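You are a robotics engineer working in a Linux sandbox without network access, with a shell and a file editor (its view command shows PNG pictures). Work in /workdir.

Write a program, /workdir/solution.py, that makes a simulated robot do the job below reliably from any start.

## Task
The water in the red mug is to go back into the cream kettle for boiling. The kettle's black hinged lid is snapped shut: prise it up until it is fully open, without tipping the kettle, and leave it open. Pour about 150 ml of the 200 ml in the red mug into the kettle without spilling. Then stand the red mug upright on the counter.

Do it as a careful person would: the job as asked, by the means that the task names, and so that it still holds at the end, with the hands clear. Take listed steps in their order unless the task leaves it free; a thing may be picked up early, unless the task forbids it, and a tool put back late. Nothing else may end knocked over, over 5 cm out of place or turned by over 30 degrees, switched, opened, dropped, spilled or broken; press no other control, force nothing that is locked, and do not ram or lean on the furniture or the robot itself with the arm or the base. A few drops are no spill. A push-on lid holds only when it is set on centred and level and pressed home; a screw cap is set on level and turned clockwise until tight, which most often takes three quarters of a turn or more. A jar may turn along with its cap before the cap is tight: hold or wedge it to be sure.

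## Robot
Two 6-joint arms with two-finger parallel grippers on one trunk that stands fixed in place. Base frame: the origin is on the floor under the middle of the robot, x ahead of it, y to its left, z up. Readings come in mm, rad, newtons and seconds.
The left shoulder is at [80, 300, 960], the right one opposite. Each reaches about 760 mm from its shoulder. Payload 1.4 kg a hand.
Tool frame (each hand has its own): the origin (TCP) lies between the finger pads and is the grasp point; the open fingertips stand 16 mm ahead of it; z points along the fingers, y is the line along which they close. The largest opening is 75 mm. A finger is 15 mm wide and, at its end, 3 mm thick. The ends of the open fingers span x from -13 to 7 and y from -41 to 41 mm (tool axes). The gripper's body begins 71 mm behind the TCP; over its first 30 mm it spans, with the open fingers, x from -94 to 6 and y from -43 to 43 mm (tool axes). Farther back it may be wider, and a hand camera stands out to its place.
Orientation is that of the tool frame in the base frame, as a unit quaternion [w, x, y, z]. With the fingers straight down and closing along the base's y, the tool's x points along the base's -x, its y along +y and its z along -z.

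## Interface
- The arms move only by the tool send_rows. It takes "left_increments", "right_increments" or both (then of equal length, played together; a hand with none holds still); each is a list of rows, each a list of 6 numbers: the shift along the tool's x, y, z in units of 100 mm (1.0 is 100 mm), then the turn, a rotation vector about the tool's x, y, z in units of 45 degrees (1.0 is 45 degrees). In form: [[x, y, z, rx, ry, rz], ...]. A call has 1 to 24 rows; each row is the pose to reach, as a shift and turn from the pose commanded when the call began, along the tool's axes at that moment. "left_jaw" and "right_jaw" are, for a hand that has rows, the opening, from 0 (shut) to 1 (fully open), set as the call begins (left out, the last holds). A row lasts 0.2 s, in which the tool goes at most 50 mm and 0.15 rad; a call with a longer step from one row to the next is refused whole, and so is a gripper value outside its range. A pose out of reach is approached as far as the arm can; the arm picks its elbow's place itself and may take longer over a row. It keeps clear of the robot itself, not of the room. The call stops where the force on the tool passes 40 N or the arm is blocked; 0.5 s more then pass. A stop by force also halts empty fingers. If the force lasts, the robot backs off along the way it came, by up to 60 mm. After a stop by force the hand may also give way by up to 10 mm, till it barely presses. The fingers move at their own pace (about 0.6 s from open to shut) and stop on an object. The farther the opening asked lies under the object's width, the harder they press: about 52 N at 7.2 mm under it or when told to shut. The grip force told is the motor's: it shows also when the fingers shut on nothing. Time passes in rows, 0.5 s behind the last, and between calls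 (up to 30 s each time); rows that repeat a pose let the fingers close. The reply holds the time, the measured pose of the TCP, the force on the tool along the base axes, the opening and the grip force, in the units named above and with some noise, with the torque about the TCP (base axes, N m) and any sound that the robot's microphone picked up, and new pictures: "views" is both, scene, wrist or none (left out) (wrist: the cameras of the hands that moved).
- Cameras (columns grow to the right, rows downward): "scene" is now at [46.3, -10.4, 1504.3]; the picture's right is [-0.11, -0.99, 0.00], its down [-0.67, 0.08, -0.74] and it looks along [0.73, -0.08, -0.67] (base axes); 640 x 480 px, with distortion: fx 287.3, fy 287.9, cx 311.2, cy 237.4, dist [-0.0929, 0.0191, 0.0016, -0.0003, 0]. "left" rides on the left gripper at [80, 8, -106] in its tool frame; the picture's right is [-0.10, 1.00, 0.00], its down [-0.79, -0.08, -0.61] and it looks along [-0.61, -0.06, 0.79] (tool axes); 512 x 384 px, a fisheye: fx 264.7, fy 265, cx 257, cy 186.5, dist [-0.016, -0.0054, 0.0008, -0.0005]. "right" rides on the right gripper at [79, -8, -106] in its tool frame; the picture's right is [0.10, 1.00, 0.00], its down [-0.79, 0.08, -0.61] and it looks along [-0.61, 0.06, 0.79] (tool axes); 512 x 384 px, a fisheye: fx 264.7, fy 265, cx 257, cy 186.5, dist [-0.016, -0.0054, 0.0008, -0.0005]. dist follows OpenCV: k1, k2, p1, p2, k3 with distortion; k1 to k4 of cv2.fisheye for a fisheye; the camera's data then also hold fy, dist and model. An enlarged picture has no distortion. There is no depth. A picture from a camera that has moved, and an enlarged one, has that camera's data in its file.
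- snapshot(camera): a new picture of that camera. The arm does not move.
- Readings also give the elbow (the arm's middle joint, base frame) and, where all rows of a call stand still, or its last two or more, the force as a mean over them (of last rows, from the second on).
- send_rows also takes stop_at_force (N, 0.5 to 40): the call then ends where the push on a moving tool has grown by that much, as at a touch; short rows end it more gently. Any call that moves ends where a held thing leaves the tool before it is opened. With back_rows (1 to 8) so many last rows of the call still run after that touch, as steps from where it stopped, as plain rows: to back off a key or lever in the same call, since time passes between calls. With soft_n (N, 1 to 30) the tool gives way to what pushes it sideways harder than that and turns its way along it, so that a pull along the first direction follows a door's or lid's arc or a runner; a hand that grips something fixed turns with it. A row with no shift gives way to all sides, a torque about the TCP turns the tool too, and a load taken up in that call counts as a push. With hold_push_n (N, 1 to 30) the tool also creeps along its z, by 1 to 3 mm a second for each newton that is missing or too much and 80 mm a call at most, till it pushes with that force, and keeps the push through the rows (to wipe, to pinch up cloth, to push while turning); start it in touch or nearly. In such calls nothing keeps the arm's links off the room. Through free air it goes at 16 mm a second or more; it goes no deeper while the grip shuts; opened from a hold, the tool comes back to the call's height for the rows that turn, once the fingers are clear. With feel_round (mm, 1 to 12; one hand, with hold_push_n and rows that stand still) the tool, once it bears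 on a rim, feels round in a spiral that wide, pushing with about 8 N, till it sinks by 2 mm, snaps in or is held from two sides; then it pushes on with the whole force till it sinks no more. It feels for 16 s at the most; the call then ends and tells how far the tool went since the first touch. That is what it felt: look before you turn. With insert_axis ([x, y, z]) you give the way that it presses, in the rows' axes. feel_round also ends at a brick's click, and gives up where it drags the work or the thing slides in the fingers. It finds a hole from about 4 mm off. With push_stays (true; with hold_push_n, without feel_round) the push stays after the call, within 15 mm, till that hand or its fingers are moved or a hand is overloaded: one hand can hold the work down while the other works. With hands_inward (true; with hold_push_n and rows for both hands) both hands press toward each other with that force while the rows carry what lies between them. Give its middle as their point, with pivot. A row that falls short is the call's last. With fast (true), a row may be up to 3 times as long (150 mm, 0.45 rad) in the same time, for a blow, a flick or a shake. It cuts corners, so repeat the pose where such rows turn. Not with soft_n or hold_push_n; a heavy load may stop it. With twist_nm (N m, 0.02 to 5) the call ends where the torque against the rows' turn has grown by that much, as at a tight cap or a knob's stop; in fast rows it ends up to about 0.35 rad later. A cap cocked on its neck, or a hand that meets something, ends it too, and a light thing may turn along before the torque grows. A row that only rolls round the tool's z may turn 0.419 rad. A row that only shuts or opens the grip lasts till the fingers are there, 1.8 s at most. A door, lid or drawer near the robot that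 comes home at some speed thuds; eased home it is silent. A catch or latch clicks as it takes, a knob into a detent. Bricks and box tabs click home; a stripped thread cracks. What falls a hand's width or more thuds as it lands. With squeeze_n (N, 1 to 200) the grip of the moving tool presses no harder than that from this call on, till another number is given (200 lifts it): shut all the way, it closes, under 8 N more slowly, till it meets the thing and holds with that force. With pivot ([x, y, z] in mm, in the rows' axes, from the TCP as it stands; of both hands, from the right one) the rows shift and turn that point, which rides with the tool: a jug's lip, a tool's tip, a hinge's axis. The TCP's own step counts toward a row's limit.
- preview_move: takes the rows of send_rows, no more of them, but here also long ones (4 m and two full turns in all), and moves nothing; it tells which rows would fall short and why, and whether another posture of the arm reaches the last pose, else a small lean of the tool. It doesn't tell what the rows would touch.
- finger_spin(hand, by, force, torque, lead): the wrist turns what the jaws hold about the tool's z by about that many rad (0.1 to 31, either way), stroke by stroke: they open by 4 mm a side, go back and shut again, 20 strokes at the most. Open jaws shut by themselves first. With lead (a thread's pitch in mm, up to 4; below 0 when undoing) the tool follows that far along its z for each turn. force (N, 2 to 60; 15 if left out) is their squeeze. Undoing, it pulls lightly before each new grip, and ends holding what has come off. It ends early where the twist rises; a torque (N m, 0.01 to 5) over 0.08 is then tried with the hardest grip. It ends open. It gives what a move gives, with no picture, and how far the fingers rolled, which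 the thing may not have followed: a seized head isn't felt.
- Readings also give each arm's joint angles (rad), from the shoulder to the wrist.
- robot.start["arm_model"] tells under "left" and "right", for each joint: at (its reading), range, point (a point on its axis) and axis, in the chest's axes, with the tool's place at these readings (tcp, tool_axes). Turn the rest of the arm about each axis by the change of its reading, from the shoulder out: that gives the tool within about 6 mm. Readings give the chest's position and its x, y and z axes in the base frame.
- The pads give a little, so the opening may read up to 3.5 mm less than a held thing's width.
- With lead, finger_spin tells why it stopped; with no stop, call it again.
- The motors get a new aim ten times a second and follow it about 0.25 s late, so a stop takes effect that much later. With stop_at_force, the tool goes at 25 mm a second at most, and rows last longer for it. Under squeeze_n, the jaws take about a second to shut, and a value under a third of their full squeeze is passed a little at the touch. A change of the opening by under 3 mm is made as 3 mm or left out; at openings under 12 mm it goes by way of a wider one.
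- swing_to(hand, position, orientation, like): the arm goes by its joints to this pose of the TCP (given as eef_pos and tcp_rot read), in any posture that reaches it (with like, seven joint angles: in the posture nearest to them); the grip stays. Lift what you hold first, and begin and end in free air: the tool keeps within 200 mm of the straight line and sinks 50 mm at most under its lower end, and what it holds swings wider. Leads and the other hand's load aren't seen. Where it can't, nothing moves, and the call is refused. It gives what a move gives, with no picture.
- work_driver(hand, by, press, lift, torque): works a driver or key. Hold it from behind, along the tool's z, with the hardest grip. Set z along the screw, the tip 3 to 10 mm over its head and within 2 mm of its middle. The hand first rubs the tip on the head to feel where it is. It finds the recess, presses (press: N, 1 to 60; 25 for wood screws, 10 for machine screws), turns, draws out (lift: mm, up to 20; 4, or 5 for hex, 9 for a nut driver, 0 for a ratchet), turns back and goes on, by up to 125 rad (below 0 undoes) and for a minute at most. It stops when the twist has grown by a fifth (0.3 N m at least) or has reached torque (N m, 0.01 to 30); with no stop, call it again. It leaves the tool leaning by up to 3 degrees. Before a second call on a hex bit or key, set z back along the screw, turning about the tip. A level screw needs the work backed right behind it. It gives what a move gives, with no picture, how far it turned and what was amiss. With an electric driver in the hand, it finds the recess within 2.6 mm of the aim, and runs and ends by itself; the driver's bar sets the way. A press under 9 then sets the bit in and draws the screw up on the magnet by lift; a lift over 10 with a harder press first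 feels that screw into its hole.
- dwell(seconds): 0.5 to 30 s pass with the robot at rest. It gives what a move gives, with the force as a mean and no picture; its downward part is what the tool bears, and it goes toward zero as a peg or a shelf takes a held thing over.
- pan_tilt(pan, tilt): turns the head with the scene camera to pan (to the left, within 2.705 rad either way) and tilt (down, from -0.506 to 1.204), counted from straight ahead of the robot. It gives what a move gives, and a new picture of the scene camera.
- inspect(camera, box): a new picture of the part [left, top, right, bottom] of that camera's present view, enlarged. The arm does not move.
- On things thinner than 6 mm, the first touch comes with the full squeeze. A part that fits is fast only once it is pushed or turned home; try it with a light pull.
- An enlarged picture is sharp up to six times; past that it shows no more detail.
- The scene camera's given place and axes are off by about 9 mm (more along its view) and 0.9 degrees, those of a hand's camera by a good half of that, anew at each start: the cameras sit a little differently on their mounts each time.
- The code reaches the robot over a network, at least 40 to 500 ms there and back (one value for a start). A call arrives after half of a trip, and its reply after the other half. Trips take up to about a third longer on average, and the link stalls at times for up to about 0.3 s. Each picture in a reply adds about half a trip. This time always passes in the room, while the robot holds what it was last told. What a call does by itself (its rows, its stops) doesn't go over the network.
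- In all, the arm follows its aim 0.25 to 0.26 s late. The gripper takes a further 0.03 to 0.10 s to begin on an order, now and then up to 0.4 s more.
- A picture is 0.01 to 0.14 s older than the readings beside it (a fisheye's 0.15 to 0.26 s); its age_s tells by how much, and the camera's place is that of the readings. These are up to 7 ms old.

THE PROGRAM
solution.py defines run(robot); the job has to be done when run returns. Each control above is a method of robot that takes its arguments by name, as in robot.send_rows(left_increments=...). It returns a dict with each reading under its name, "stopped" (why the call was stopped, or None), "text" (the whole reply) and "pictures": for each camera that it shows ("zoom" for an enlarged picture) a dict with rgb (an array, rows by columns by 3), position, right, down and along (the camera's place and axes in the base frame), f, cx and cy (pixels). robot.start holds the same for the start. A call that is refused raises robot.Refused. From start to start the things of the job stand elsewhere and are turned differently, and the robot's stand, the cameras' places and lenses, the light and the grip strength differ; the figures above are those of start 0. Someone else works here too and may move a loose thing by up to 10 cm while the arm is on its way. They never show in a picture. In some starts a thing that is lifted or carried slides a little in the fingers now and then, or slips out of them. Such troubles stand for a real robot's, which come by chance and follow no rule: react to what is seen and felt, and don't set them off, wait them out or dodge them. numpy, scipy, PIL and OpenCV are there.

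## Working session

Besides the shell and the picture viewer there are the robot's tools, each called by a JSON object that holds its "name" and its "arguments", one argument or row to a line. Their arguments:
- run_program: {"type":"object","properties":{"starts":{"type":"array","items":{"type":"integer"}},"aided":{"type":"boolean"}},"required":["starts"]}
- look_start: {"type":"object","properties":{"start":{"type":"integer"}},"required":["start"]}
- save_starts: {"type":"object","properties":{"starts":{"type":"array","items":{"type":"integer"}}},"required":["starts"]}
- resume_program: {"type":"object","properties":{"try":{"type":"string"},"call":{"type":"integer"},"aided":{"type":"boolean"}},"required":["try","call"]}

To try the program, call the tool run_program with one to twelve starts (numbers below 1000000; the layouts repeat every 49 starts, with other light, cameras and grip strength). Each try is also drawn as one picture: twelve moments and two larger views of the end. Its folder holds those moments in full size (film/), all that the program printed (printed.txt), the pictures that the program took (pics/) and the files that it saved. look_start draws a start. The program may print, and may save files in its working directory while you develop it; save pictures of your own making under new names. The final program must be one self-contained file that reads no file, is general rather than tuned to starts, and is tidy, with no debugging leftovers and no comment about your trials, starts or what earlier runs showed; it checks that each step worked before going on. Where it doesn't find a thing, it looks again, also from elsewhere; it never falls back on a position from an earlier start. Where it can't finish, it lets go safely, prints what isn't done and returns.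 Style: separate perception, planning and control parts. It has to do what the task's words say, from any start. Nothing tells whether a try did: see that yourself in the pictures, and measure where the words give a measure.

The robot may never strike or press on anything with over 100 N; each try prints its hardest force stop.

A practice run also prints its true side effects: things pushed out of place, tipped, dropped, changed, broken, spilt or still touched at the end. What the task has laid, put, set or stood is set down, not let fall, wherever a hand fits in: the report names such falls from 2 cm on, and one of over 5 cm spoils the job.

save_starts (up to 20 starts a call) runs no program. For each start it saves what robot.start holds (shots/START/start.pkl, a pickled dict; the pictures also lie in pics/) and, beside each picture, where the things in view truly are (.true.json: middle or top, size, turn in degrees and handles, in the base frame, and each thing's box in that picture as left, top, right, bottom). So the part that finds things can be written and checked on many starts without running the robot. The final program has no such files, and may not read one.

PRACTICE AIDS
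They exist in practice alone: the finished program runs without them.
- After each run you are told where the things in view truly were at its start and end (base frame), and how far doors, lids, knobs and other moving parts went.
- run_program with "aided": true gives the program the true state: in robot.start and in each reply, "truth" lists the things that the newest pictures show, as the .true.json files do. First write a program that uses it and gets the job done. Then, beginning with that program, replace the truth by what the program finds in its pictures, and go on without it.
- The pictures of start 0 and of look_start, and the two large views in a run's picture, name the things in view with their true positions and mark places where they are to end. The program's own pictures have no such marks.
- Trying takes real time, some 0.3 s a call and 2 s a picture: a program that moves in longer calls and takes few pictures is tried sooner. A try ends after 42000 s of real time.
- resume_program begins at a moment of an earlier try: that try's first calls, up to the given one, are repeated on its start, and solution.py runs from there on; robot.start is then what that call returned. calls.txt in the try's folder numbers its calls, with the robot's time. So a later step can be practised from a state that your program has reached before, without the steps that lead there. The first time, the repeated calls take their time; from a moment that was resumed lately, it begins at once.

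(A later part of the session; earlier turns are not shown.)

```bash
cd /workdir && cat src/h_job.py
```

```text
# ======================================================================================
# The job
# ======================================================================================

HEAD_WAYS = ((0.0, 0.85), (0.35, 0.75), (-0.35, 0.75), (0.0, 0.6))  # pan and tilt
MOST_STEPS, MOST_TROUBLES = 24, 8


class Taken(NamedTuple):
    """The arm that holds the mug, where it took it, and its posture there."""
    side: str
    place: np.ndarray
    posture: Posture


class Job:
    """Clears the hands, looks, picks the next step from what it sees and does it; until all is done."""

    def __init__(self, robot):
        self.arms = {side: Arm(robot, side) for side in SIDE}
        self.postures = {side: arm.posture for side, arm in self.arms.items()}
        self.head = Head(robot, self.arms.values())
        self.setbacks = Trouble, robot.Refused
        self.room = Room()
        self.home = None  # where the kettle is to stand in the end
        self.touched = set()  # the things that a hand has touched since the last survey
        self.alarms = set()  # the things that the head has seen moved
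        self.water = self.keep = None  # the ml in the mug, and the ml that are to stay in it
        self.tipped_to, self.poured, self.gauged = None, False, False
        self.taken = self.hold = None  # while a hand holds the mug; the hold is the tool's pose in the mug's frame

    def run(self):
        self.unfold()
        troubles = 0
        for _ in range(MOST_STEPS):
            try:
                self.clear_hands()
                self.survey()
                step = self.next_step()
                if step is None:
                    return
                step()
            except self.setbacks as trouble:
                print(f"Trouble: {trouble}.")
                self.look_round(HEAD_WAYS[:1])
                troubles += 1
                if troubles == MOST_TROUBLES:
                    break
        self.clear_hands()
        raise Trouble("too many tries")

    def next_step(self):
        postures, room = self.postures, self.room
        if not self.poured or room.lid < Lid.FULLY_OPEN:
            if not workable(postures, room, ENOUGH if room.lid < Lid.FULLY_OPEN else ENOUGH / 2):
                return partial(self.slide, "kettle", required(plan_kettle_turn(postures, room), "the kettle is out of reach"))
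            if room.lid < Lid.FULLY_OPEN:
                return partial(self.open_lid, plan_prise(postures, room))
            pourers = pouring_arms(postures, room) or pouring_arms(postures, room, ENOUGH / 2)
            eases = {side: ease_of_taking(postures[side], room, room.mug[None])[0] for side in pourers}
            side = max(eases, key=eases.get)
            if eases[side] > ENOUGH + 2:
                return partial(self.pour_mug, self.arms[side])
            return partial(self.slide, "mug", required(plan_mug_slide(postures, room, pourers), "the mug is out of reach"))
        if not self.kettle_at_home():
            return partial(self.slide, "kettle", required(plan_kettle_slide(postures, room, self.home), "the kettle's handle is out of reach"))
        return None

    def kettle_at_home(self):
        shift = norm(carry(self.room.kettle, 30 * X) - carry(self.home, 30 * X))
        return shift < 28 and gap(self.room.kettle, self.home)[1] < 15 * DEG

    def undone(self):
        """What is still to do, in words."""
        parts = {"opening the lid": self.room.lid < Lid.FULLY_OPEN, "pouring": not self.poured,
                 "standing the mug on the counter": self.room.mug is None,
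                 "putting the kettle back": self.home is not None and not self.kettle_at_home()}
        return ", ".join(name for name, open_ in parts.items() if open_) or "the last check"

    def outcome(self):
        """How the finished job stands, in words."""
        amount = self.keep + PORTION - self.water
        verdict = "Done" if abs(amount - PORTION) < PORTION_TOLERANCE else "Done, but not with the amount asked for"
        source = "the level in the mug" if self.gauged else "the mug's tilt alone"
        return f"{verdict}: the lid is open, the mug stands, and {amount:.0f} ml were poured, going by {source}."

    # Looking and getting there

    def unfold(self):
        """Parks both arms from where they start, in front of the counter."""
        for arm in self.arms.values():
            x, y, z = place_of(arm.tool)
            if z < COUNTER + 50:
                arm.move(pose((min(x - 30, 300), y, z + 20), arm.tool[:3, :3]), 40)
            arm.play(np.linspace(arm.aim, parked_joints(arm.side), 30)[1:], 42)

    def clear_hands(self):
        """Stands the mug if it is held, lets go of everything and parks the arms."""
        if self.taken:
            self.stand_mug()
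        for arm in self.arms.values():
            if arm.way_out and arm.width < arm.opening - 3:
                arm.relax()
                arm.set_jaws(arm.opening)
            arm.withdraw()
            if norm(arm.aim - parked_joints(arm.side)) > 0.01:
                arm.travel(self.room, parked_joints(arm.side), arm.opening)

    def look_round(self, ways):
        """Notes where the head finds the kettle and the standing mug. Gives both finds, or None for each."""
        kettle = mug = None
        for pan, tilt in ways:
            self.head.turn(pan, tilt)
            kettle, mug = kettle or self.head.find_kettle(), mug or (None if self.taken else self.head.find_mug())
            if kettle and mug:
                break
        if kettle:
            if self.home is None:
                self.home = kettle[0]
            elif "kettle" not in self.touched and gap(kettle[0], self.room.kettle)[0] > 20:  # Someone else has moved it.
                self.home = kettle[0] @ inverse(self.room.kettle) @ self.home
            self.room = self.room._replace(kettle=kettle[0])
        if mug:
            self.room = self.room._replace(mug=mug[0], back=max(mug[0][0, 3] + 70, self.room.back))
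        return kettle, mug

    def survey(self):
        """Takes in how things stand, with the arms out of the way."""
        self.room = self.room._replace(mug=None)
        kettle, mug = self.look_round(HEAD_WAYS)
        self.room, self.touched = self.room._replace(lid=required(kettle, "no upright kettle is in sight")[1]), set()
        water = required(mug, "no upright red mug is in sight")[1]
        if self.water is None:
            self.water = water if water is not None and abs(water - STATED_FILL) < 35 else STATED_FILL
            self.keep, front = self.water - PORTION, self.head.find_front()
            self.room = self.room._replace(front=front, back=max(front + 230, self.room.back))

    def check_unmoved(self, name):
        """The head gives one alarm for each thing, as an arm in its view may mislead it. The hands look as well."""
        if name not in self.alarms and self.head.sees_moved(self.model(name)):
            self.alarms.add(name)
            raise Trouble(f"the {name} seems to have been moved")

    def model(self, name):
        return Kettle(self.room.lid) if name == "kettle" else Mug()

    def sight(self, arm, name, view=None, spread=2.0):
        """Looks at the standing kettle or mug with a hand's camera, if need be again from farther back."""
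        model, expected = self.model(name), getattr(self.room, name)
        found = arm.sight(view or arm.view(), model, expected, spread_of(spread, 0, 0.03, 0))
        if found is None and view is None:
            arm.move(backed_off(arm.target, 30, 10))
            arm.posture.loosen(8, 1.5 * DEG)
            found = arm.sight(arm.view(), model, expected, spread_of(6, 0, 0.05, 0))
        self.room = self.room._replace(**{name: required(found, f"the {name} is not where it was")})
        return found

    def approach(self, arm, name, tools, opening):
        """Brings a hand by some poses in a thing's frame to the last of them, and looks at the thing from each."""
        thing = getattr(self.room, name)
        arm.travel(self.room, arm.posture.joints(thing @ tools[0])[0])
        self.check_unmoved(name)
        arm.posture.loosen(5, 1 * DEG)
        thing = self.sight(arm, name, spread=4.0)
        arm.set_jaws(opening)
        for count, tool in enumerate(tools[1:], 1):
            arm.way_out = list(inverse(tool) @ np.array(tools[count - 1::-1]))
            for _ in range(3):
                arm.settle(thing @ tool)
                thing = self.sight(arm, name)
                if gap(arm.tool, thing @ tool)[0] < 6:
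                    break
        if arm.settle(thing @ tools[-1]) > 8:
            raise Trouble(f"the {arm.side} hand does not get to the {name}")
        return thing

    def take(self, arm, name, grasp):
        tools = grasp.tools()
        thing = self.approach(arm, name, tools, grasp.opening)
        arm.way_out = list(inverse(grasp.hold) @ np.array(tools[::-1]))
        arm.move(thing @ grasp.hold, 6)
        if arm.settle(thing @ grasp.hold, tries=2) > 8:
            raise Trouble(f"something keeps the {arm.side} hand from the {name}")
        arm.grip(*grasp.widths)
        self.touched.add(name)

    def slide(self, name, plan):
        """Takes the kettle or the mug and slides it over the counter."""
        arm = self.arms[plan.side]
        self.take(arm, name, plan.grasp)
        thing = getattr(self.room, name)
        tools = np.array([between(thing, plan.goal, share) for share in np.linspace(0, 1, 13)[1:]]) @ inverse(thing) @ arm.tool
        arm.follow(tools, 12)
        arm.settle(tools[-1], 4, 2)
        self.room = self.room._replace(**{name: plan.goal})

    # The lid

    def open_lid(self, plan):
        """Puts the blade in at the spout, levers the lid out of its catch, and pushes it up until it falls back."""
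        arm = self.arms[plan.side]
        kettle = self.approach(arm, "kettle", plan.coming(), 0)
        self.touched.add("kettle")
        arm.way_out = [pose(-80 * Z)]
        levering = [plan.levering(slope) for slope in np.linspace(plan.steep, 8 * DEG, 9)]
        arm.follow(kettle @ np.array([plan.dipping(18), levering[0]]), 5)
        arm.follow(kettle @ np.array(levering[1:]), 8)
        arm.follow(kettle @ np.array([plan.lifting(lid * DEG) for lid in (8, 15)]), 5)
        if not lid_rises(arm.view(), kettle) or self.head.sees_moved(Kettle()):
            arm.follow(kettle @ np.array(levering[::-1] + [plan.dipping(-10)]), 8)
            raise Trouble("the lid stays shut")
        self.room = self.room._replace(lid=Lid.FULLY_OPEN)
        arm.follow(kettle @ np.array([plan.lifting(lid * DEG) for lid in (30, 45, 60, 70, 78, 86)]), 10)
        arm.set_jaws(0)

    # The mug

    def pour_mug(self, arm):
        """Takes the mug by its handle, and pours until the water in it is seen to be low enough."""
        self.take_mug(arm)
        if self.tipped_to is None:
            self.pour(arm, tilt_leaving(self.keep))
        for _ in range(3):
            self.gauge_water(arm)
            if self.water < self.keep + PORTION_TOLERANCE:
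                self.poured = True
                return
            self.pour(arm, self.tipped_to + tilt_leaving(self.keep) - tilt_leaving(self.water))

    def take_mug(self, arm):
        self.take(arm, "mug", BY_HANDLE)
        place = self.sight(arm, "mug", arm.view())
        self.taken, self.hold = Taken(arm.side, place, deepcopy(arm.posture)), inverse(place) @ arm.tool
        self.room, arm.load_middle = self.room._replace(mug=None), carry(inverse(self.hold), Mug.CENTRE)
        arm.bear(Mug.weight_with(self.water))
        arm.move(pose(70 * Z) @ arm.target, 10)
        arm.posture.loosen(8, 2 * DEG)
        self.check_hold(arm, arm.view())

    def check_hold(self, arm, view):
        """Sees how the mug lies in the hand now, and that this is still good to pour with."""
        self.hold = required(arm.holding(view, self.hold), "the mug is not seen in the hand")
        shift, turn = gap(self.hold, HANDLE_HOLD)
        if shift > 18 or turn > 25 * DEG:
            raise Trouble("the mug has slid in the fingers")

    def carry_mug(self, arm, goal, hold):
        arm.follow(route_upright(arm.posture, self.room, hold, arm.target @ inverse(hold), goal) @ hold, 22)

    def pouring_tools(self, plan, tilts):
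        return self.room.kettle @ np.array([plan.mug(tilt) for tilt in tilts]) @ self.hold

    def pour(self, arm, last):
        """Tilts the mug over the kettle until the water nearly runs, looking at both on the way; tips it; and rights it."""
        self.check_unmoved("kettle")
        plan = required(plan_pour(arm.posture, self.room, self.hold, ENOUGH)
                        or plan_pour(arm.posture, self.room, self.hold, 1), "the mug cannot be poured as it lies in the hand")
        self.carry_mug(arm, self.room.kettle @ plan.mug(0.0), self.hold)
        self.check_unmoved("kettle")
        arm.posture.loosen(8, 2 * DEG)
        tilt = 0.0
        try:
            for stop in (0.0, 25 * DEG, min(38 * DEG, tilt_leaving(self.water) - 8 * DEG)):
                if stop > tilt:
                    way, tilt = np.linspace(tilt, stop, 5)[1:], stop
                    arm.follow(self.pouring_tools(plan, way), 15)
                view = arm.view()
                self.check_hold(arm, view)
                self.sight(arm, "kettle", view)
                left = arm.settle(self.pouring_tools(plan, [stop])[0], 3)
            if left > 8:
                raise Trouble("the mug does not get over the kettle's mouth")
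            self.tip(arm, plan, tilt, last)
        finally:
            arm.follow(self.pouring_tools(plan, np.linspace(tilt, 0, 6)), 18)

    def tip(self, arm, plan, first, last):
        """Tips the mug to a last tilt, lets the water run and tips it back. Briskly: a trickle would cling to its wall."""
        tilts = first + (last - first) * np.array([0.11, 0.25, 0.42, 0.58, 0.72, 0.83, 0.92, 0.97] + [1] * 5)
        aims, margins = arm.posture.joints(self.pouring_tools(plan, tilts))
        if margins.min() < 1:
            raise Trouble("the arm cannot tip the mug far enough")
        waters = np.minimum(self.water, volume_at(np.r_[first, tilts[:-1]]))
        self.tipped_to, self.water = last, waters[-1]
        arm.send(aims, weights=Mug.weight_with(waters))
        arm.send(np.r_[aims[-3:], aims[[5, 3, 2, 1, 0, 0, 0]]])

    def gauge_water(self, arm):
        """Shows the held mug to the head; and once more at another place, unless the level is the one wanted."""
        levels = []
        for mug in plan_showings(arm.posture, self.room, self.hold, self.head.wide.eye):
            self.carry_mug(arm, mug, self.hold)
            self.note_hold(arm)
            level = self.head.read_water(arm.tool @ inverse(self.hold))
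            if level is not None:
                levels.append(level)
                if abs(level - self.keep) < PORTION_TOLERANCE:
                    break
        self.gauged = bool(levels)
        self.water = min(levels, key=lambda level: abs(level - self.keep), default=self.water)

    def note_hold(self, arm):
        """Tells whether the mug is seen in the hand, and notes how it lies there."""
        hold = arm.holding(arm.view(), self.hold)
        if hold is not None:
            self.hold = hold
        return hold is not None

    def stand_mug(self):
        """Stands the mug near where it was taken, with the posture that the arm had there."""
        side, place, posture = self.taken
        arm = self.arms[side]
        if arm.width > 6:
            arm.posture.state, arm.posture.spread = posture.state, posture.spread.copy()
            arm.weight, place = Mug.weight_with(self.water), plan_standing(arm.posture, self.room, place, self.home)
            self.carry_mug(arm, pose(55 * Z) @ place, standing_hold(self.hold))
            slack = 15 if self.note_hold(arm) else 45
            if abs(arm.set_down(place @ standing_hold(self.hold))) > slack:
                raise Trouble("the mug does not come to rest on the counter")
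        arm.weight, self.taken, self.hold = 0.0, None, None
        self.room = self.room._replace(mug=place)


def required(found, trouble):
    if found is None:
        raise Trouble(trouble)
    return found


def run(robot):
    job = Job(robot)
    try:
        job.run()
        print(job.outcome())
    except job.setbacks as trouble:
        print(f"Giving up: {trouble}. Not done: {job.undone()}.")
```

```bash
cd /workdir && cat src/a_geometry.py src/b_models.py src/c_things.py
```

```text
"""Open the kettle's lid, pour 150 ml from the red mug into it and stand the mug on the counter.

Lengths are in mm and angles in rad. A pose is a 4 x 4 matrix in the robot's base frame.
The parts of the file are: geometry, models, perception, planning, control and the job.
"""
from contextlib import suppress
from copy import deepcopy
from functools import partial
from typing import NamedTuple

import cv2
import numpy as np
from scipy.spatial.transform import Rotation


class Trouble(Exception):
    """A step did not work."""


# ======================================================================================
# Geometry
# ======================================================================================

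X, Y, Z = np.eye(3)
DEG = np.pi / 180


def norm(v):
    return np.linalg.norm(v, axis=-1)


def unit(v):
    v = np.asarray(v, float)
    return v / (norm(v)[..., None] + 1e-12)


def wrap(angle):
    return (angle + np.pi) % (2 * np.pi) - np.pi


def heading(angle):
    """The level unit vector at an angle from the x axis."""
    angle = np.asarray(angle, float)
    return np.stack([np.cos(angle), np.sin(angle), np.zeros_like(angle)], -1)


def bearing(v):
    return np.arctan2(v[..., 1], v[..., 0])


def rotation(vector):
    vector = np.array(vector, float)
    return Rotation.from_rotvec(vector.reshape(-1, 3)).as_matrix().reshape(vector.shape + (3,))


def rotation_vector(matrix):
    matrix = np.array(matrix[..., :3, :3], float)
    return Rotation.from_matrix(matrix.reshape(-1, 3, 3)).as_rotvec().reshape(matrix.shape[:-1])


def pose(place=(0, 0, 0), axes=np.eye(3)):
    place, axes = np.asarray(place, float), np.asarray(axes, float)
    out = np.zeros(np.broadcast_shapes(place.shape[:-1], axes.shape[:-2]) + (4, 4))
    out[..., :3, :3], out[..., :3, 3], out[..., 3, 3] = axes, place, 1
    return out


def upright(place, yaw):
    return pose(place, rotation(np.multiply.outer(yaw, Z)))


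def tool_pose(place, along, across):
    """The pose of a tool whose fingers point `along` and close `across`."""
    z = unit(along)
    x = unit(np.cross(across, z))
    return pose(place, np.stack([x, np.cross(z, x), np.broadcast_to(z, x.shape)], -1))


def turn_about(point, vector):
    axes = rotation(vector)
    return pose(point - (axes @ np.asarray(point, float)[..., None])[..., 0], axes)


def inverse(t):
    axes = np.swapaxes(t[..., :3, :3], -1, -2)
    return pose(-(axes @ t[..., :3, 3:])[..., 0], axes)


def carry(t, points):
    """Points given in the frame t, in the frame that t is given in."""
    points = np.asarray(points, float)
    if points.ndim == 1:
        return t[..., :3, :3] @ points + t[..., :3, 3]
    if t.ndim == 2:
        return points @ t[:3, :3].T + t[:3, 3]
    return points @ np.swapaxes(t[..., :3, :3], -1, -2) + t[..., None, :3, 3]


def place_of(t):
    return t[..., :3, 3]


def yaw_of(t):
    return bearing(t[..., :3, 0])


def tilt_of(t):
    return np.arccos(np.clip(t[..., 2, 2], -1, 1))


def gap(a, b):
    """How far apart two poses are: distance and angle."""
    trace = (a[..., :3, :3] * b[..., :3, :3]).sum((-1, -2))
    return norm(place_of(a) - place_of(b)), np.arccos(np.clip((trace - 1) / 2, -1, 1))


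def blend(a, b, shares):
    """Poses on the straight way from a to b."""
    shares = np.asarray(shares, float)[..., None]
    turn = rotation_vector(b[:3, :3] @ a[:3, :3].T)
    return pose(place_of(a) + shares * (place_of(b) - place_of(a)), rotation(shares * turn) @ a[:3, :3])


def straight_path(poses, step=10.0):
    """Poses close together on straight ways from each of some poses to the next, without the first."""
    shifts, turns = gap(poses[:-1], poses[1:])
    counts = (np.maximum(shifts, 250 * turns) / step).astype(int) + 1
    return np.concatenate([blend(a, b, np.arange(1, n + 1) / n) for a, b, n in zip(poses[:-1], poses[1:], counts)])


def resample(line, step):
    """Evenly spaced points on a polyline."""
    line = np.asarray(line, float)
    run = np.r_[0, np.cumsum(norm(np.diff(line, axis=0)))]
    at = np.linspace(0, run[-1], max(2, int(round(run[-1] / step)) + 1))
    return np.stack([np.interp(at, run, line[:, k]) for k in range(line.shape[1])], -1)


def segment_distance(points, a, b):
    a, run = np.asarray(a, float), np.asarray(b, float) - a
    share = np.clip(((points - a) * run).sum(-1) / ((run * run).sum(-1) + 1e-9), 0, 1)
    return norm(points - a - share[..., None] * run)


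def polyline_distance(points, line):
    return np.min([segment_distance(points, a, b) for a, b in zip(line[:-1], line[1:])], axis=0)


def corner_distance(*excess):
    """Signed distance to a solid, from how far a point lies outside each of its square faces."""
    excess = np.stack(np.broadcast_arrays(*excess), -1)
    return norm(np.maximum(excess, 0)) + np.minimum(excess.max(-1), 0)


def box_distance(points, low, high):
    low, high = np.asarray(low, float), np.asarray(high, float)
    excess = np.abs(points - (low + high) / 2) - (high - low) / 2
    return corner_distance(excess[..., 0], excess[..., 1], excess[..., 2])


def cone_distance(points, height, foot_radius, top_radius):
    z = points[..., 2]
    radius = foot_radius + (top_radius - foot_radius) * np.clip(z / height, 0, 1)
    return corner_distance(norm(points[..., :2]) - radius, np.abs(z - height / 2) - height / 2)


# ======================================================================================
# Models: the arm, the gripper and the things of the job
# ======================================================================================

COUNTER = 900.0
STATED_FILL, PORTION, PORTION_TOLERANCE = 200.0, 150.0, 15.0  # ml
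SIDE = {"left": 1.0, "right": -1.0}
UPPER_ARM, FOREARM, FOREARM_SET, WRIST_LINK = 264.0, 245.0, 60.0, 74.0
TCP_FROM_WRIST = np.array([44.0, 0.0, 166.3])
# Joints, with the same signs for both arms: yaw, shoulder, elbow, wrist pitch, wrist side, roll.
JOINT_LOW = np.array([-2.5, -1.536, 0.035, -1.536, -1.536, -2.059])
JOINT_HIGH = np.array([2.5, 2.059, 3.054, 1.536, 1.536, 2.059])
FULL_OPENING = 75.0
PADS = np.array([-8.0, 0.0, -18.0])  # the point of the tool frame about which a pinched handle swings
COMMAND_LOW, COMMAND_HIGH = np.maximum(JOINT_LOW + 0.01, [-9, -9, 22 * DEG, -9, -9, -9]), JOINT_HIGH - 0.01
STIFFNESS = np.array([80.0, 80.0, 80.0, 10.0, 10.0, 10.0]) * 1000  # N mm / rad


def arm_root(side):
    return np.array([60.0, 300.0 * SIDE[side], 960.0])


def forward(side, q):
    """The tool's pose and the places of shoulder, elbow, wrist pitch joint and wrist."""
    q = np.asarray(q, float)
    out, across = heading(q[..., 0]), heading(q[..., 0] + np.pi / 2)

    def pitched(angle):
        return np.sin(angle)[..., None] * out + np.cos(angle)[..., None] * Z

    fore, link = q[..., 1] + q[..., 2], q[..., 1] + q[..., 2] + q[..., 3]
    shoulder = arm_root(side) + 20 * out
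    elbow = shoulder + UPPER_ARM * pitched(q[..., 1])
    knuckle = elbow + FOREARM * pitched(fore) + FOREARM_SET * pitched(fore - np.pi / 2)
    wrist = knuckle + WRIST_LINK * pitched(link)
    x = pitched(link + np.pi / 2)
    z = np.cos(q[..., 4:5]) * pitched(link) + np.sin(q[..., 4:5]) * across
    y = np.cross(z, x)
    c, s = np.cos(q[..., 5:6]), np.sin(q[..., 5:6])
    axes = np.stack([c * x + s * y, c * y - s * x, z], -1)
    return pose(wrist + axes @ TCP_FROM_WRIST, axes), np.stack([shoulder, elbow, knuckle, wrist], -2)


def solve_joints(side, tool, least_bend=0.0):
    """The joint angles for tool poses, and how much reach the arm has to spare there."""
    axes = tool[..., :3, :3]
    wrist = place_of(tool) - axes @ TCP_FROM_WRIST - arm_root(side)
    yaw = bearing(wrist)
    out, across, z = heading(yaw), heading(yaw + np.pi / 2), axes[..., 2]
    sideways = np.arcsin(np.clip((z * across).sum(-1), -1, 1))
    link = wrap(np.arctan2((z * out).sum(-1), z[..., 2]) - np.pi / 2) + np.pi / 2
    far = norm(wrist[..., :2]) - 20 - WRIST_LINK * np.sin(link)
    high = wrist[..., 2] - WRIST_LINK * np.cos(link)
    fore, span = np.hypot(FOREARM, FOREARM_SET), np.hypot(far, high)
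    bend = np.arccos(np.clip((span ** 2 - UPPER_ARM ** 2 - fore ** 2) / (2 * UPPER_ARM * fore), -1, np.cos(least_bend)))
    shoulder = np.arctan2(far, high) - np.arctan2(fore * np.sin(bend), UPPER_ARM + fore * np.cos(bend))
    elbow = bend + np.arctan2(FOREARM_SET, FOREARM)
    x = np.cos(link)[..., None] * out - np.sin(link)[..., None] * Z
    roll = np.arctan2((axes[..., 0] * np.cross(z, x)).sum(-1), (axes[..., 0] * x).sum(-1))
    q = np.stack([yaw, shoulder, elbow, link - shoulder - elbow, sideways, roll], -1)
    return q, UPPER_ARM + fore - span


def sag(side, q, weight, middle):
    """How far the soft joints give way under a weight at a point of the tool frame."""
    nudged = forward(side, q[..., None, :] + 1e-4 * np.r_[np.zeros((1, 6)), np.eye(6)])[0]
    heights = carry(nudged, middle)[..., 2]
    return np.asarray(weight)[..., None] * (heights[..., :1] - heights[..., 1:]) / 1e-4 / STIFFNESS


def gripper_distance(points, opening):
    """Rough distance from points in the tool frame to the fingers and the gripper's body."""
    x, y, z = points[..., 0], np.abs(points[..., 1]) - opening / 2, points[..., 2]
    thickness = np.interp(z, [-63, -40, -10, 16], [30, 24, 9, 3])
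    finger = corner_distance(np.maximum(x - 7, (z - 24 - x) * 0.72), np.maximum(-y, y - thickness),
                             np.maximum(z - 16, -75 - z))
    reach = max(45.0, opening / 2 + 31)
    body = box_distance(points, (-96, -reach, -100), (8, reach, -60))
    return np.minimum(finger, body)


class Outline:
    """Collects the edges of a model as an eye sees them: points, and normals toward the bright side."""

    def __init__(self, eye):
        self.eye, self.parts = eye, []

    def add(self, points, normals, kind):
        self.parts.append((points, normals, np.full(len(points), kind)))

    def curve(self, points, toward, kind, radius=0.0):
        normals = unit(np.cross(np.gradient(points, axis=0), points - self.eye))
        normals *= np.sign((normals * toward).sum(-1))[:, None]
        self.add(points + radius * normals, normals, kind)

    def tube(self, line, radius, kind, wide=None):
        """Both flanks of a tube; with `wide`, of a strap that has that radius along y."""
        normals = unit(np.cross(np.gradient(line, axis=0), line - self.eye))
        radii = np.array([radius, wide or radius, radius])
        offset = normals * radii ** 2 / norm(normals * radii)[:, None]
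        self.add(line + offset, normals, kind)
        self.add(line - offset, -normals, kind)

    def flanks(self, heights, radii, kind, sign=1):
        """The two sides of a cone round the z axis."""
        slope = (radii[-1] - radii[0]) / (heights[-1] - heights[0])
        at_eye = radii[0] + slope * (self.eye[2] - heights[0])
        if abs(at_eye) < 0.98 * norm(self.eye[:2]):
            spread = np.arccos(at_eye / norm(self.eye[:2]))
            for out in heading(bearing(self.eye) + np.array([spread, -spread])):
                points = np.outer(radii, out) + np.outer(heights, Z)
                self.add(points, sign * np.tile(unit(out - slope * Z), (len(points), 1)), kind)

    def spheroid(self, middle, radius, half_height, count, kind):
        radii = np.array([radius, radius, half_height])
        eye = (self.eye - middle) / radii
        axis, share = unit(eye), 1 / norm(eye)
        first = unit(np.cross(axis, Z + 1e-3 * X))
        around = heading(np.linspace(0, 2 * np.pi, count, endpoint=False))
        on_ball = share * axis + np.sqrt(1 - share ** 2) * (around[:, :1] * first + around[:, 1:2] * np.cross(axis, first))
        self.add(middle + on_ball * radii, unit(on_ball / radii), kind)

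    def hull(self, cloud, kind):
        """The silhouette of a convex solid that is given by points on its surface."""
        middle = cloud.mean(0)
        local = (cloud - self.eye) @ tool_pose(middle, middle - self.eye, np.cross(middle - self.eye, Z + 0.01))[:3, :3]
        corners = cloud[cv2.convexHull(np.float32(1000 * local[:, :2] / local[:, 2:]), returnPoints=False)[:, 0]]
        points = resample(np.r_[corners, corners[:1]], 6)
        self.curve(points, points - middle, kind)

    def keep(self, test):
        """Keeps of the part added last the points that pass a test."""
        chosen = test(self.parts[-1][0])
        self.parts[-1] = tuple(column[chosen] for column in self.parts[-1])

    def ring(self, radius, height, angles, kind, toward, tube=0.0):
        out = heading(angles)
        self.curve(radius * out + height * Z, toward[0] * out + toward[1] * Z, kind, tube)

    def arc_facing_eye(self, half, count, turned=0.0):
        return bearing(self.eye) + turned + np.linspace(-half, half, count)

    def result(self):
        return [np.concatenate(column) for column in zip(*self.parts)]


def hidden(eye, points, distance, depth, skin):
    """Which points a solid hides, within `depth` in front of them."""
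    steps = np.arange(3.0, depth, 4.0)
    rays = points[:, None] + unit(eye - points)[:, None] * steps[:, None]
    return distance(rays).min(-1) < skin


def strip_y(line, step):
    """A polyline of (x, z) in a thing's plane of symmetry, as evenly spaced points."""
    return np.insert(resample(line, step), 1, 0, axis=1)


def brightness(rgb):
    return np.log(rgb.astype(np.float32).mean(-1) + 25)


def redness(rgb):
    rgb = rgb.astype(np.float32)
    return (rgb[..., 0] - np.maximum(rgb[..., 1], rgb[..., 2])) / (rgb.sum(-1) + 30)


class Lid:
    """The kettle's lid at an angle, in the kettle's frame."""
    HINGE = np.array([58.0, 0.0, 199.0])
    FULLY_OPEN = 82 * DEG
    RADIUS, BRIM_Z, RISE, CUT = 58.7, 198.7, 8.8, -43.0
    PLUG_R, PLUG_Z = 52.0, 191.5
    KNOB = np.array([-14.5, 0.0, 221.5])
    KNOB_R, KNOB_HALF, NECK_R = 11.7, 5.7, 4.9
    CONTRAST = {"dark": 0.35}
    feature = staticmethod(brightness)

    def __init__(self, angle):
        self.angle, self.pose = angle, turn_about(self.HINGE, angle * Y)
        self.undo = inverse(self.pose)

    def disc_distance(self, points):
        points = carry(self.undo, points)
        radius = norm(points[..., :2])
        top = 209 - 6 * np.minimum(radius / 56, 1) ** 2
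        return corner_distance(np.maximum(radius - 56, self.CUT - points[..., 0]),
                               np.maximum(points[..., 2] - top, 193 - points[..., 2]))

    def knob_distance(self, points):
        return segment_distance(carry(self.undo, points), self.KNOB - 10 * Z, self.KNOB - 3 * Z) - 12

    def outline(self, eye):
        lines = Outline(carry(self.undo, eye))
        rings = [(self.PLUG_R, self.PLUG_Z), (self.RADIUS, self.BRIM_Z - 2)]
        rings += [(self.RADIUS * np.cos(a), self.BRIM_Z + self.RISE * np.sin(a)) for a in np.linspace(0, 1.4, 8)]
        cloud = np.concatenate([r * heading(np.arange(0, 360, 6) * DEG) + z * Z for r, z in rings])
        lines.hull(np.maximum(cloud, (self.CUT, -np.inf, 0)), "dark")
        disc = len(lines.result()[0])
        lines.spheroid(self.KNOB, self.KNOB_R, self.KNOB_HALF, 28, "dark")
        lines.keep(lambda p: norm((p - self.KNOB)[:, :2]) + 3 * (p[:, 2] - self.KNOB[2] + self.KNOB_HALF) > 12)
        lines.tube(np.linspace(self.KNOB - 13 * Z, self.KNOB - 8 * Z, 3), self.NECK_R, "dark")
        points, normals, kinds = lines.result()
        over_spout = (points[:, 0] < self.CUT + 1) & (self.angle < 5 * DEG)
        points, normals = carry(self.pose, points), normals @ self.pose[:3, :3].T
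        # Black on black shows no edge: drop what has the knob or the disc before or behind it.
        behind = points - 130 * unit(eye - points)
        seen = np.r_[~hidden(eye, behind[:disc], self.knob_distance, 260, 1.0),
                     ~hidden(eye, behind[disc:], self.disc_distance, 260, 1.5)]
        seen &= ~hidden(eye, points, Kettle.body_distance, 220, -1.0) & (Kettle.body_distance(points) > 0.5) & ~over_spout
        return points[seen], normals[seen], kinds[seen]


class Kettle:
    """Its frame lies on the counter under the middle of its mouth, with x toward the handle.

    With no angle given for the lid, the outline is that of the parts which do not depend on it.
    """
    HEIGHT, FOOT_RADIUS, RIM_RADIUS, BAND = 196.0, 79.3, 59.6, 16.2
    RING_R, RING_Z = 58.6, 195.8
    BASE_R, BASE_Z = 78.3, 1.9
    MOUTH_R, MOUTH_Z = 56.0, 195.5
    SPOUT = np.array([(-48.0, 29.0), (-58.0, 19.0), (-68.0, 9.5), (-73.0, 3.0)])
    HANDLE = np.array([(62, 176.7), (80, 178.6), (95.6, 179.7), (107.1, 176.5), (116.5, 168.5), (121.8, 156.3),
                       (124.1, 115), (126.5, 75), (124.7, 60), (116, 48.3), (103.6, 42.1), (79, 36.1)])
    HANDLE_RADIUS = 11.1
    SWITCH = np.array([(32, -71, 22), (50, -110, 24)], float)
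    MIDDLE = np.array([0.0, 0.0, 150.0])
    CONTRAST = {"dark": 0.35, "faint": 0.1}
    feature = staticmethod(brightness)

    def __init__(self, lid=None):
        self.lid = lid

    @classmethod
    def body_distance(cls, points):
        return cone_distance(points, cls.HEIGHT, cls.FOOT_RADIUS + 1, cls.RIM_RADIUS)

    @classmethod
    def handle_distance(cls, points):
        return polyline_distance(points, np.insert(cls.HANDLE[[0, 2, 4, 5, 7, 9, 11]], 1, 0, axis=1)) - cls.HANDLE_RADIUS

    def distance(self, points):
        lid = Lid(self.lid)
        return np.minimum.reduce([self.body_distance(points), self.handle_distance(points),
                                  lid.disc_distance(points), lid.knob_distance(points),
                                  segment_distance(points, (-50, 0, 180), (-68, 0, 184)) - 13,
                                  segment_distance(points, *self.SWITCH) - 14])

    def outline(self, eye):
        lines = Outline(eye)
        heights = np.linspace(25, 175, 16)
        lines.flanks(heights, np.interp(heights, [self.BAND, self.HEIGHT], [self.FOOT_RADIUS, self.RIM_RADIUS]), "faint", -1)
        near = lines.arc_facing_eye(65 * DEG, 22)
        lines.ring(self.FOOT_RADIUS, self.BAND, near, "dark", (0, 1))
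        lines.ring(self.BASE_R, self.BASE_Z, near, "dark", (0, -1))
        lines.tube(strip_y(self.HANDLE, 7)[1:-1], self.HANDLE_RADIUS, "dark")
        if self.lid is not None and self.lid < 5 * DEG:
            half = np.arccos(self.RING_R / max(norm(eye[:2]), 70))
            lines.ring(self.RING_R, self.RING_Z, lines.arc_facing_eye(half, 28), "dark", (0, -1))
            lines.keep(lambda p: (p[:, 0] > Lid.CUT + 3) & (p[:, 0] < 55))
        if self.lid is not None and eye[2] > self.HEIGHT + 20:
            side = np.r_[self.MOUTH_R * heading(np.arange(24, 140, 8) * DEG)[:, :2], self.SPOUT]
            mouth = resample(np.r_[side, side[::-1] * (1, -1)], 5)
            lines.curve(np.insert(mouth, 2, self.MOUTH_Z, axis=1), np.insert(mouth, 2, 0, axis=1), "dark")
            lines.keep(lambda p: (p[:, 0] < Lid.CUT - 2) | (self.lid > 60 * DEG))
        points, normals, kinds = lines.result()
        seen = ~hidden(eye, points, self.body_distance, 220, -2.5) & ~hidden(eye, points, self.handle_distance, 220, -3.5)
        if self.lid is None:
            return points[seen], normals[seen], kinds[seen]
        lid = Lid(self.lid)
        seen &= ~hidden(eye, points, lid.disc_distance, 220, 1.0 if self.lid > 5 * DEG else -2.0)
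        return [np.r_[own[seen], more] for own, more in zip((points, normals, kinds), lid.outline(eye))]


class Mug:
    """Its frame lies in the middle of its foot, with x toward the handle."""
    HEIGHT, RADIUS, BORE, FLOOR = 95.0, 39.5, 35.5, 7.5
    LOW_RADIUS = 38.2
    ML_PER_MM, EMPTY_LINE = 3.66, 3.5  # the scale of the line that water draws on its wall
    WEIGHT, WEIGHT_PER_ML = 3.0, 0.00981  # N
    FOOT_R, FOOT_Z, FOOT_TUBE = 33.0, 5.0, 5.0
    LIP_R, LIP_Z = 38.1, 95.0
    FAR_R, FAR_Z = 39.5, 95.2
    HANDLE = np.array([(43.4, 78.3), (51, 81), (58, 80.4), (64.3, 75.8), (69.5, 69), (72.3, 61), (72, 52.5),
                       (69.3, 44.2), (65, 36.6), (60, 29.3), (53.6, 22.6), (45.8, 18.4)])
    HANDLE_RADIUS, HANDLE_WIDE = 4.2, 7.2
    MIDDLE, CENTRE = np.array([0.0, 0.0, 60.0]), np.array([0.0, 0.0, 45.0])  # of its outline, and of its weight
    CONTRAST = {"dark": 0.07, "faint": 0.03}

    @staticmethod
    def feature(rgb):
        return -redness(rgb)

    @classmethod
    def weight_with(cls, water):
        return cls.WEIGHT + cls.WEIGHT_PER_ML * water

    def body_distance(self, points):
        return cone_distance(points, self.HEIGHT, self.RADIUS, self.RADIUS)

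    def handle_distance(self, points):
        return polyline_distance(points, np.insert(self.HANDLE[[0, 2, 4, 6, 9, 11]], 1, 0, axis=1)) - self.HANDLE_WIDE

    def distance(self, points):
        return np.minimum(self.body_distance(points), segment_distance(points, (55, 0, 35), (58, 0, 68)) - 18)

    def outline(self, eye):
        lines = Outline(eye)
        heights = np.linspace(12, 88, 16)
        lines.flanks(heights, np.interp(heights, [12, 88], [self.LOW_RADIUS, self.RADIUS]), "dark")
        if norm(eye[:2]) > 1.3 * self.RADIUS:
            half = 0.9 * np.arccos(self.RADIUS / norm(eye[:2]))
            near, far = lines.arc_facing_eye(half, 24), lines.arc_facing_eye(np.pi - 1.2 * half, 26, np.pi)
            if eye[2] > 5:
                lines.ring(self.FOOT_R, self.FOOT_Z, near, "dark", (0, -1), self.FOOT_TUBE)
            else:
                lines.ring(self.FOOT_R, self.FOOT_Z, far, "dark", (0, -1), self.FOOT_TUBE)
            lines.ring(self.LIP_R, self.LIP_Z, near, "dark", (0, 1))
        else:
            far = lines.arc_facing_eye(np.pi, 48)
        if eye[2] > self.HEIGHT:
            lines.ring(self.FAR_R, self.FAR_Z, far, "faint", (1, 0))
        body = len(lines.result()[0])
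        lines.tube(strip_y(self.HANDLE, 4)[1:-1], self.HANDLE_RADIUS, "dark", self.HANDLE_WIDE)
        points, normals, kinds = lines.result()
        # The handle is paler than the body, so in front of it its edges face the other way.
        behind = points - 130 * unit(eye - points)
        normals[body:][hidden(eye, behind[body:], self.body_distance, 130, -1.0)] *= -1
        seen = np.r_[~hidden(eye, behind[:body], self.handle_distance, 260, 0.5),
                     ~hidden(eye, points[body:], self.body_distance, 130, 1.0)]
        return points[seen], normals[seen], kinds[seen]


class Fingers:
    """The edges of the open fingers as the hand's own camera sees them, in the tool frame."""
    SLANT = np.array([(-4.0, 15), (-11.5, 7), (-18.5, -2), (-24.6, -11), (-30.3, -19), (-34.6, -27)])  # x, z
    BACK = np.array([(4.2, 16), (5.5, 4), (6.5, -9), (10.0, -21), (14.0, -33), (17.8, -45)])  # thickness, z
    TIP = 18.9
    MIDDLE = np.zeros(3)
    CONTRAST = {"dark": 0.15}
    feature = staticmethod(brightness)

    def __init__(self, opening):
        self.opening = opening

    def outline(self, eye):
        lines, half = Outline(eye), self.opening / 2
        thickness, z = resample(self.BACK, 4).T
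        for sign in (1, -1):
            lines.curve(np.insert(resample(self.SLANT, 4), 1, sign * half, axis=1), -sign * Y, "dark")
            lines.curve(np.c_[np.interp(z, [-55, 18], [11, 4.5]), sign * (half + thickness), z], sign * Y, "dark")
            lines.curve(np.array([(4, sign * (half + y), self.TIP) for y in (0.9, 1.4, 1.9)]), Z, "dark")
        return lines.result()
```

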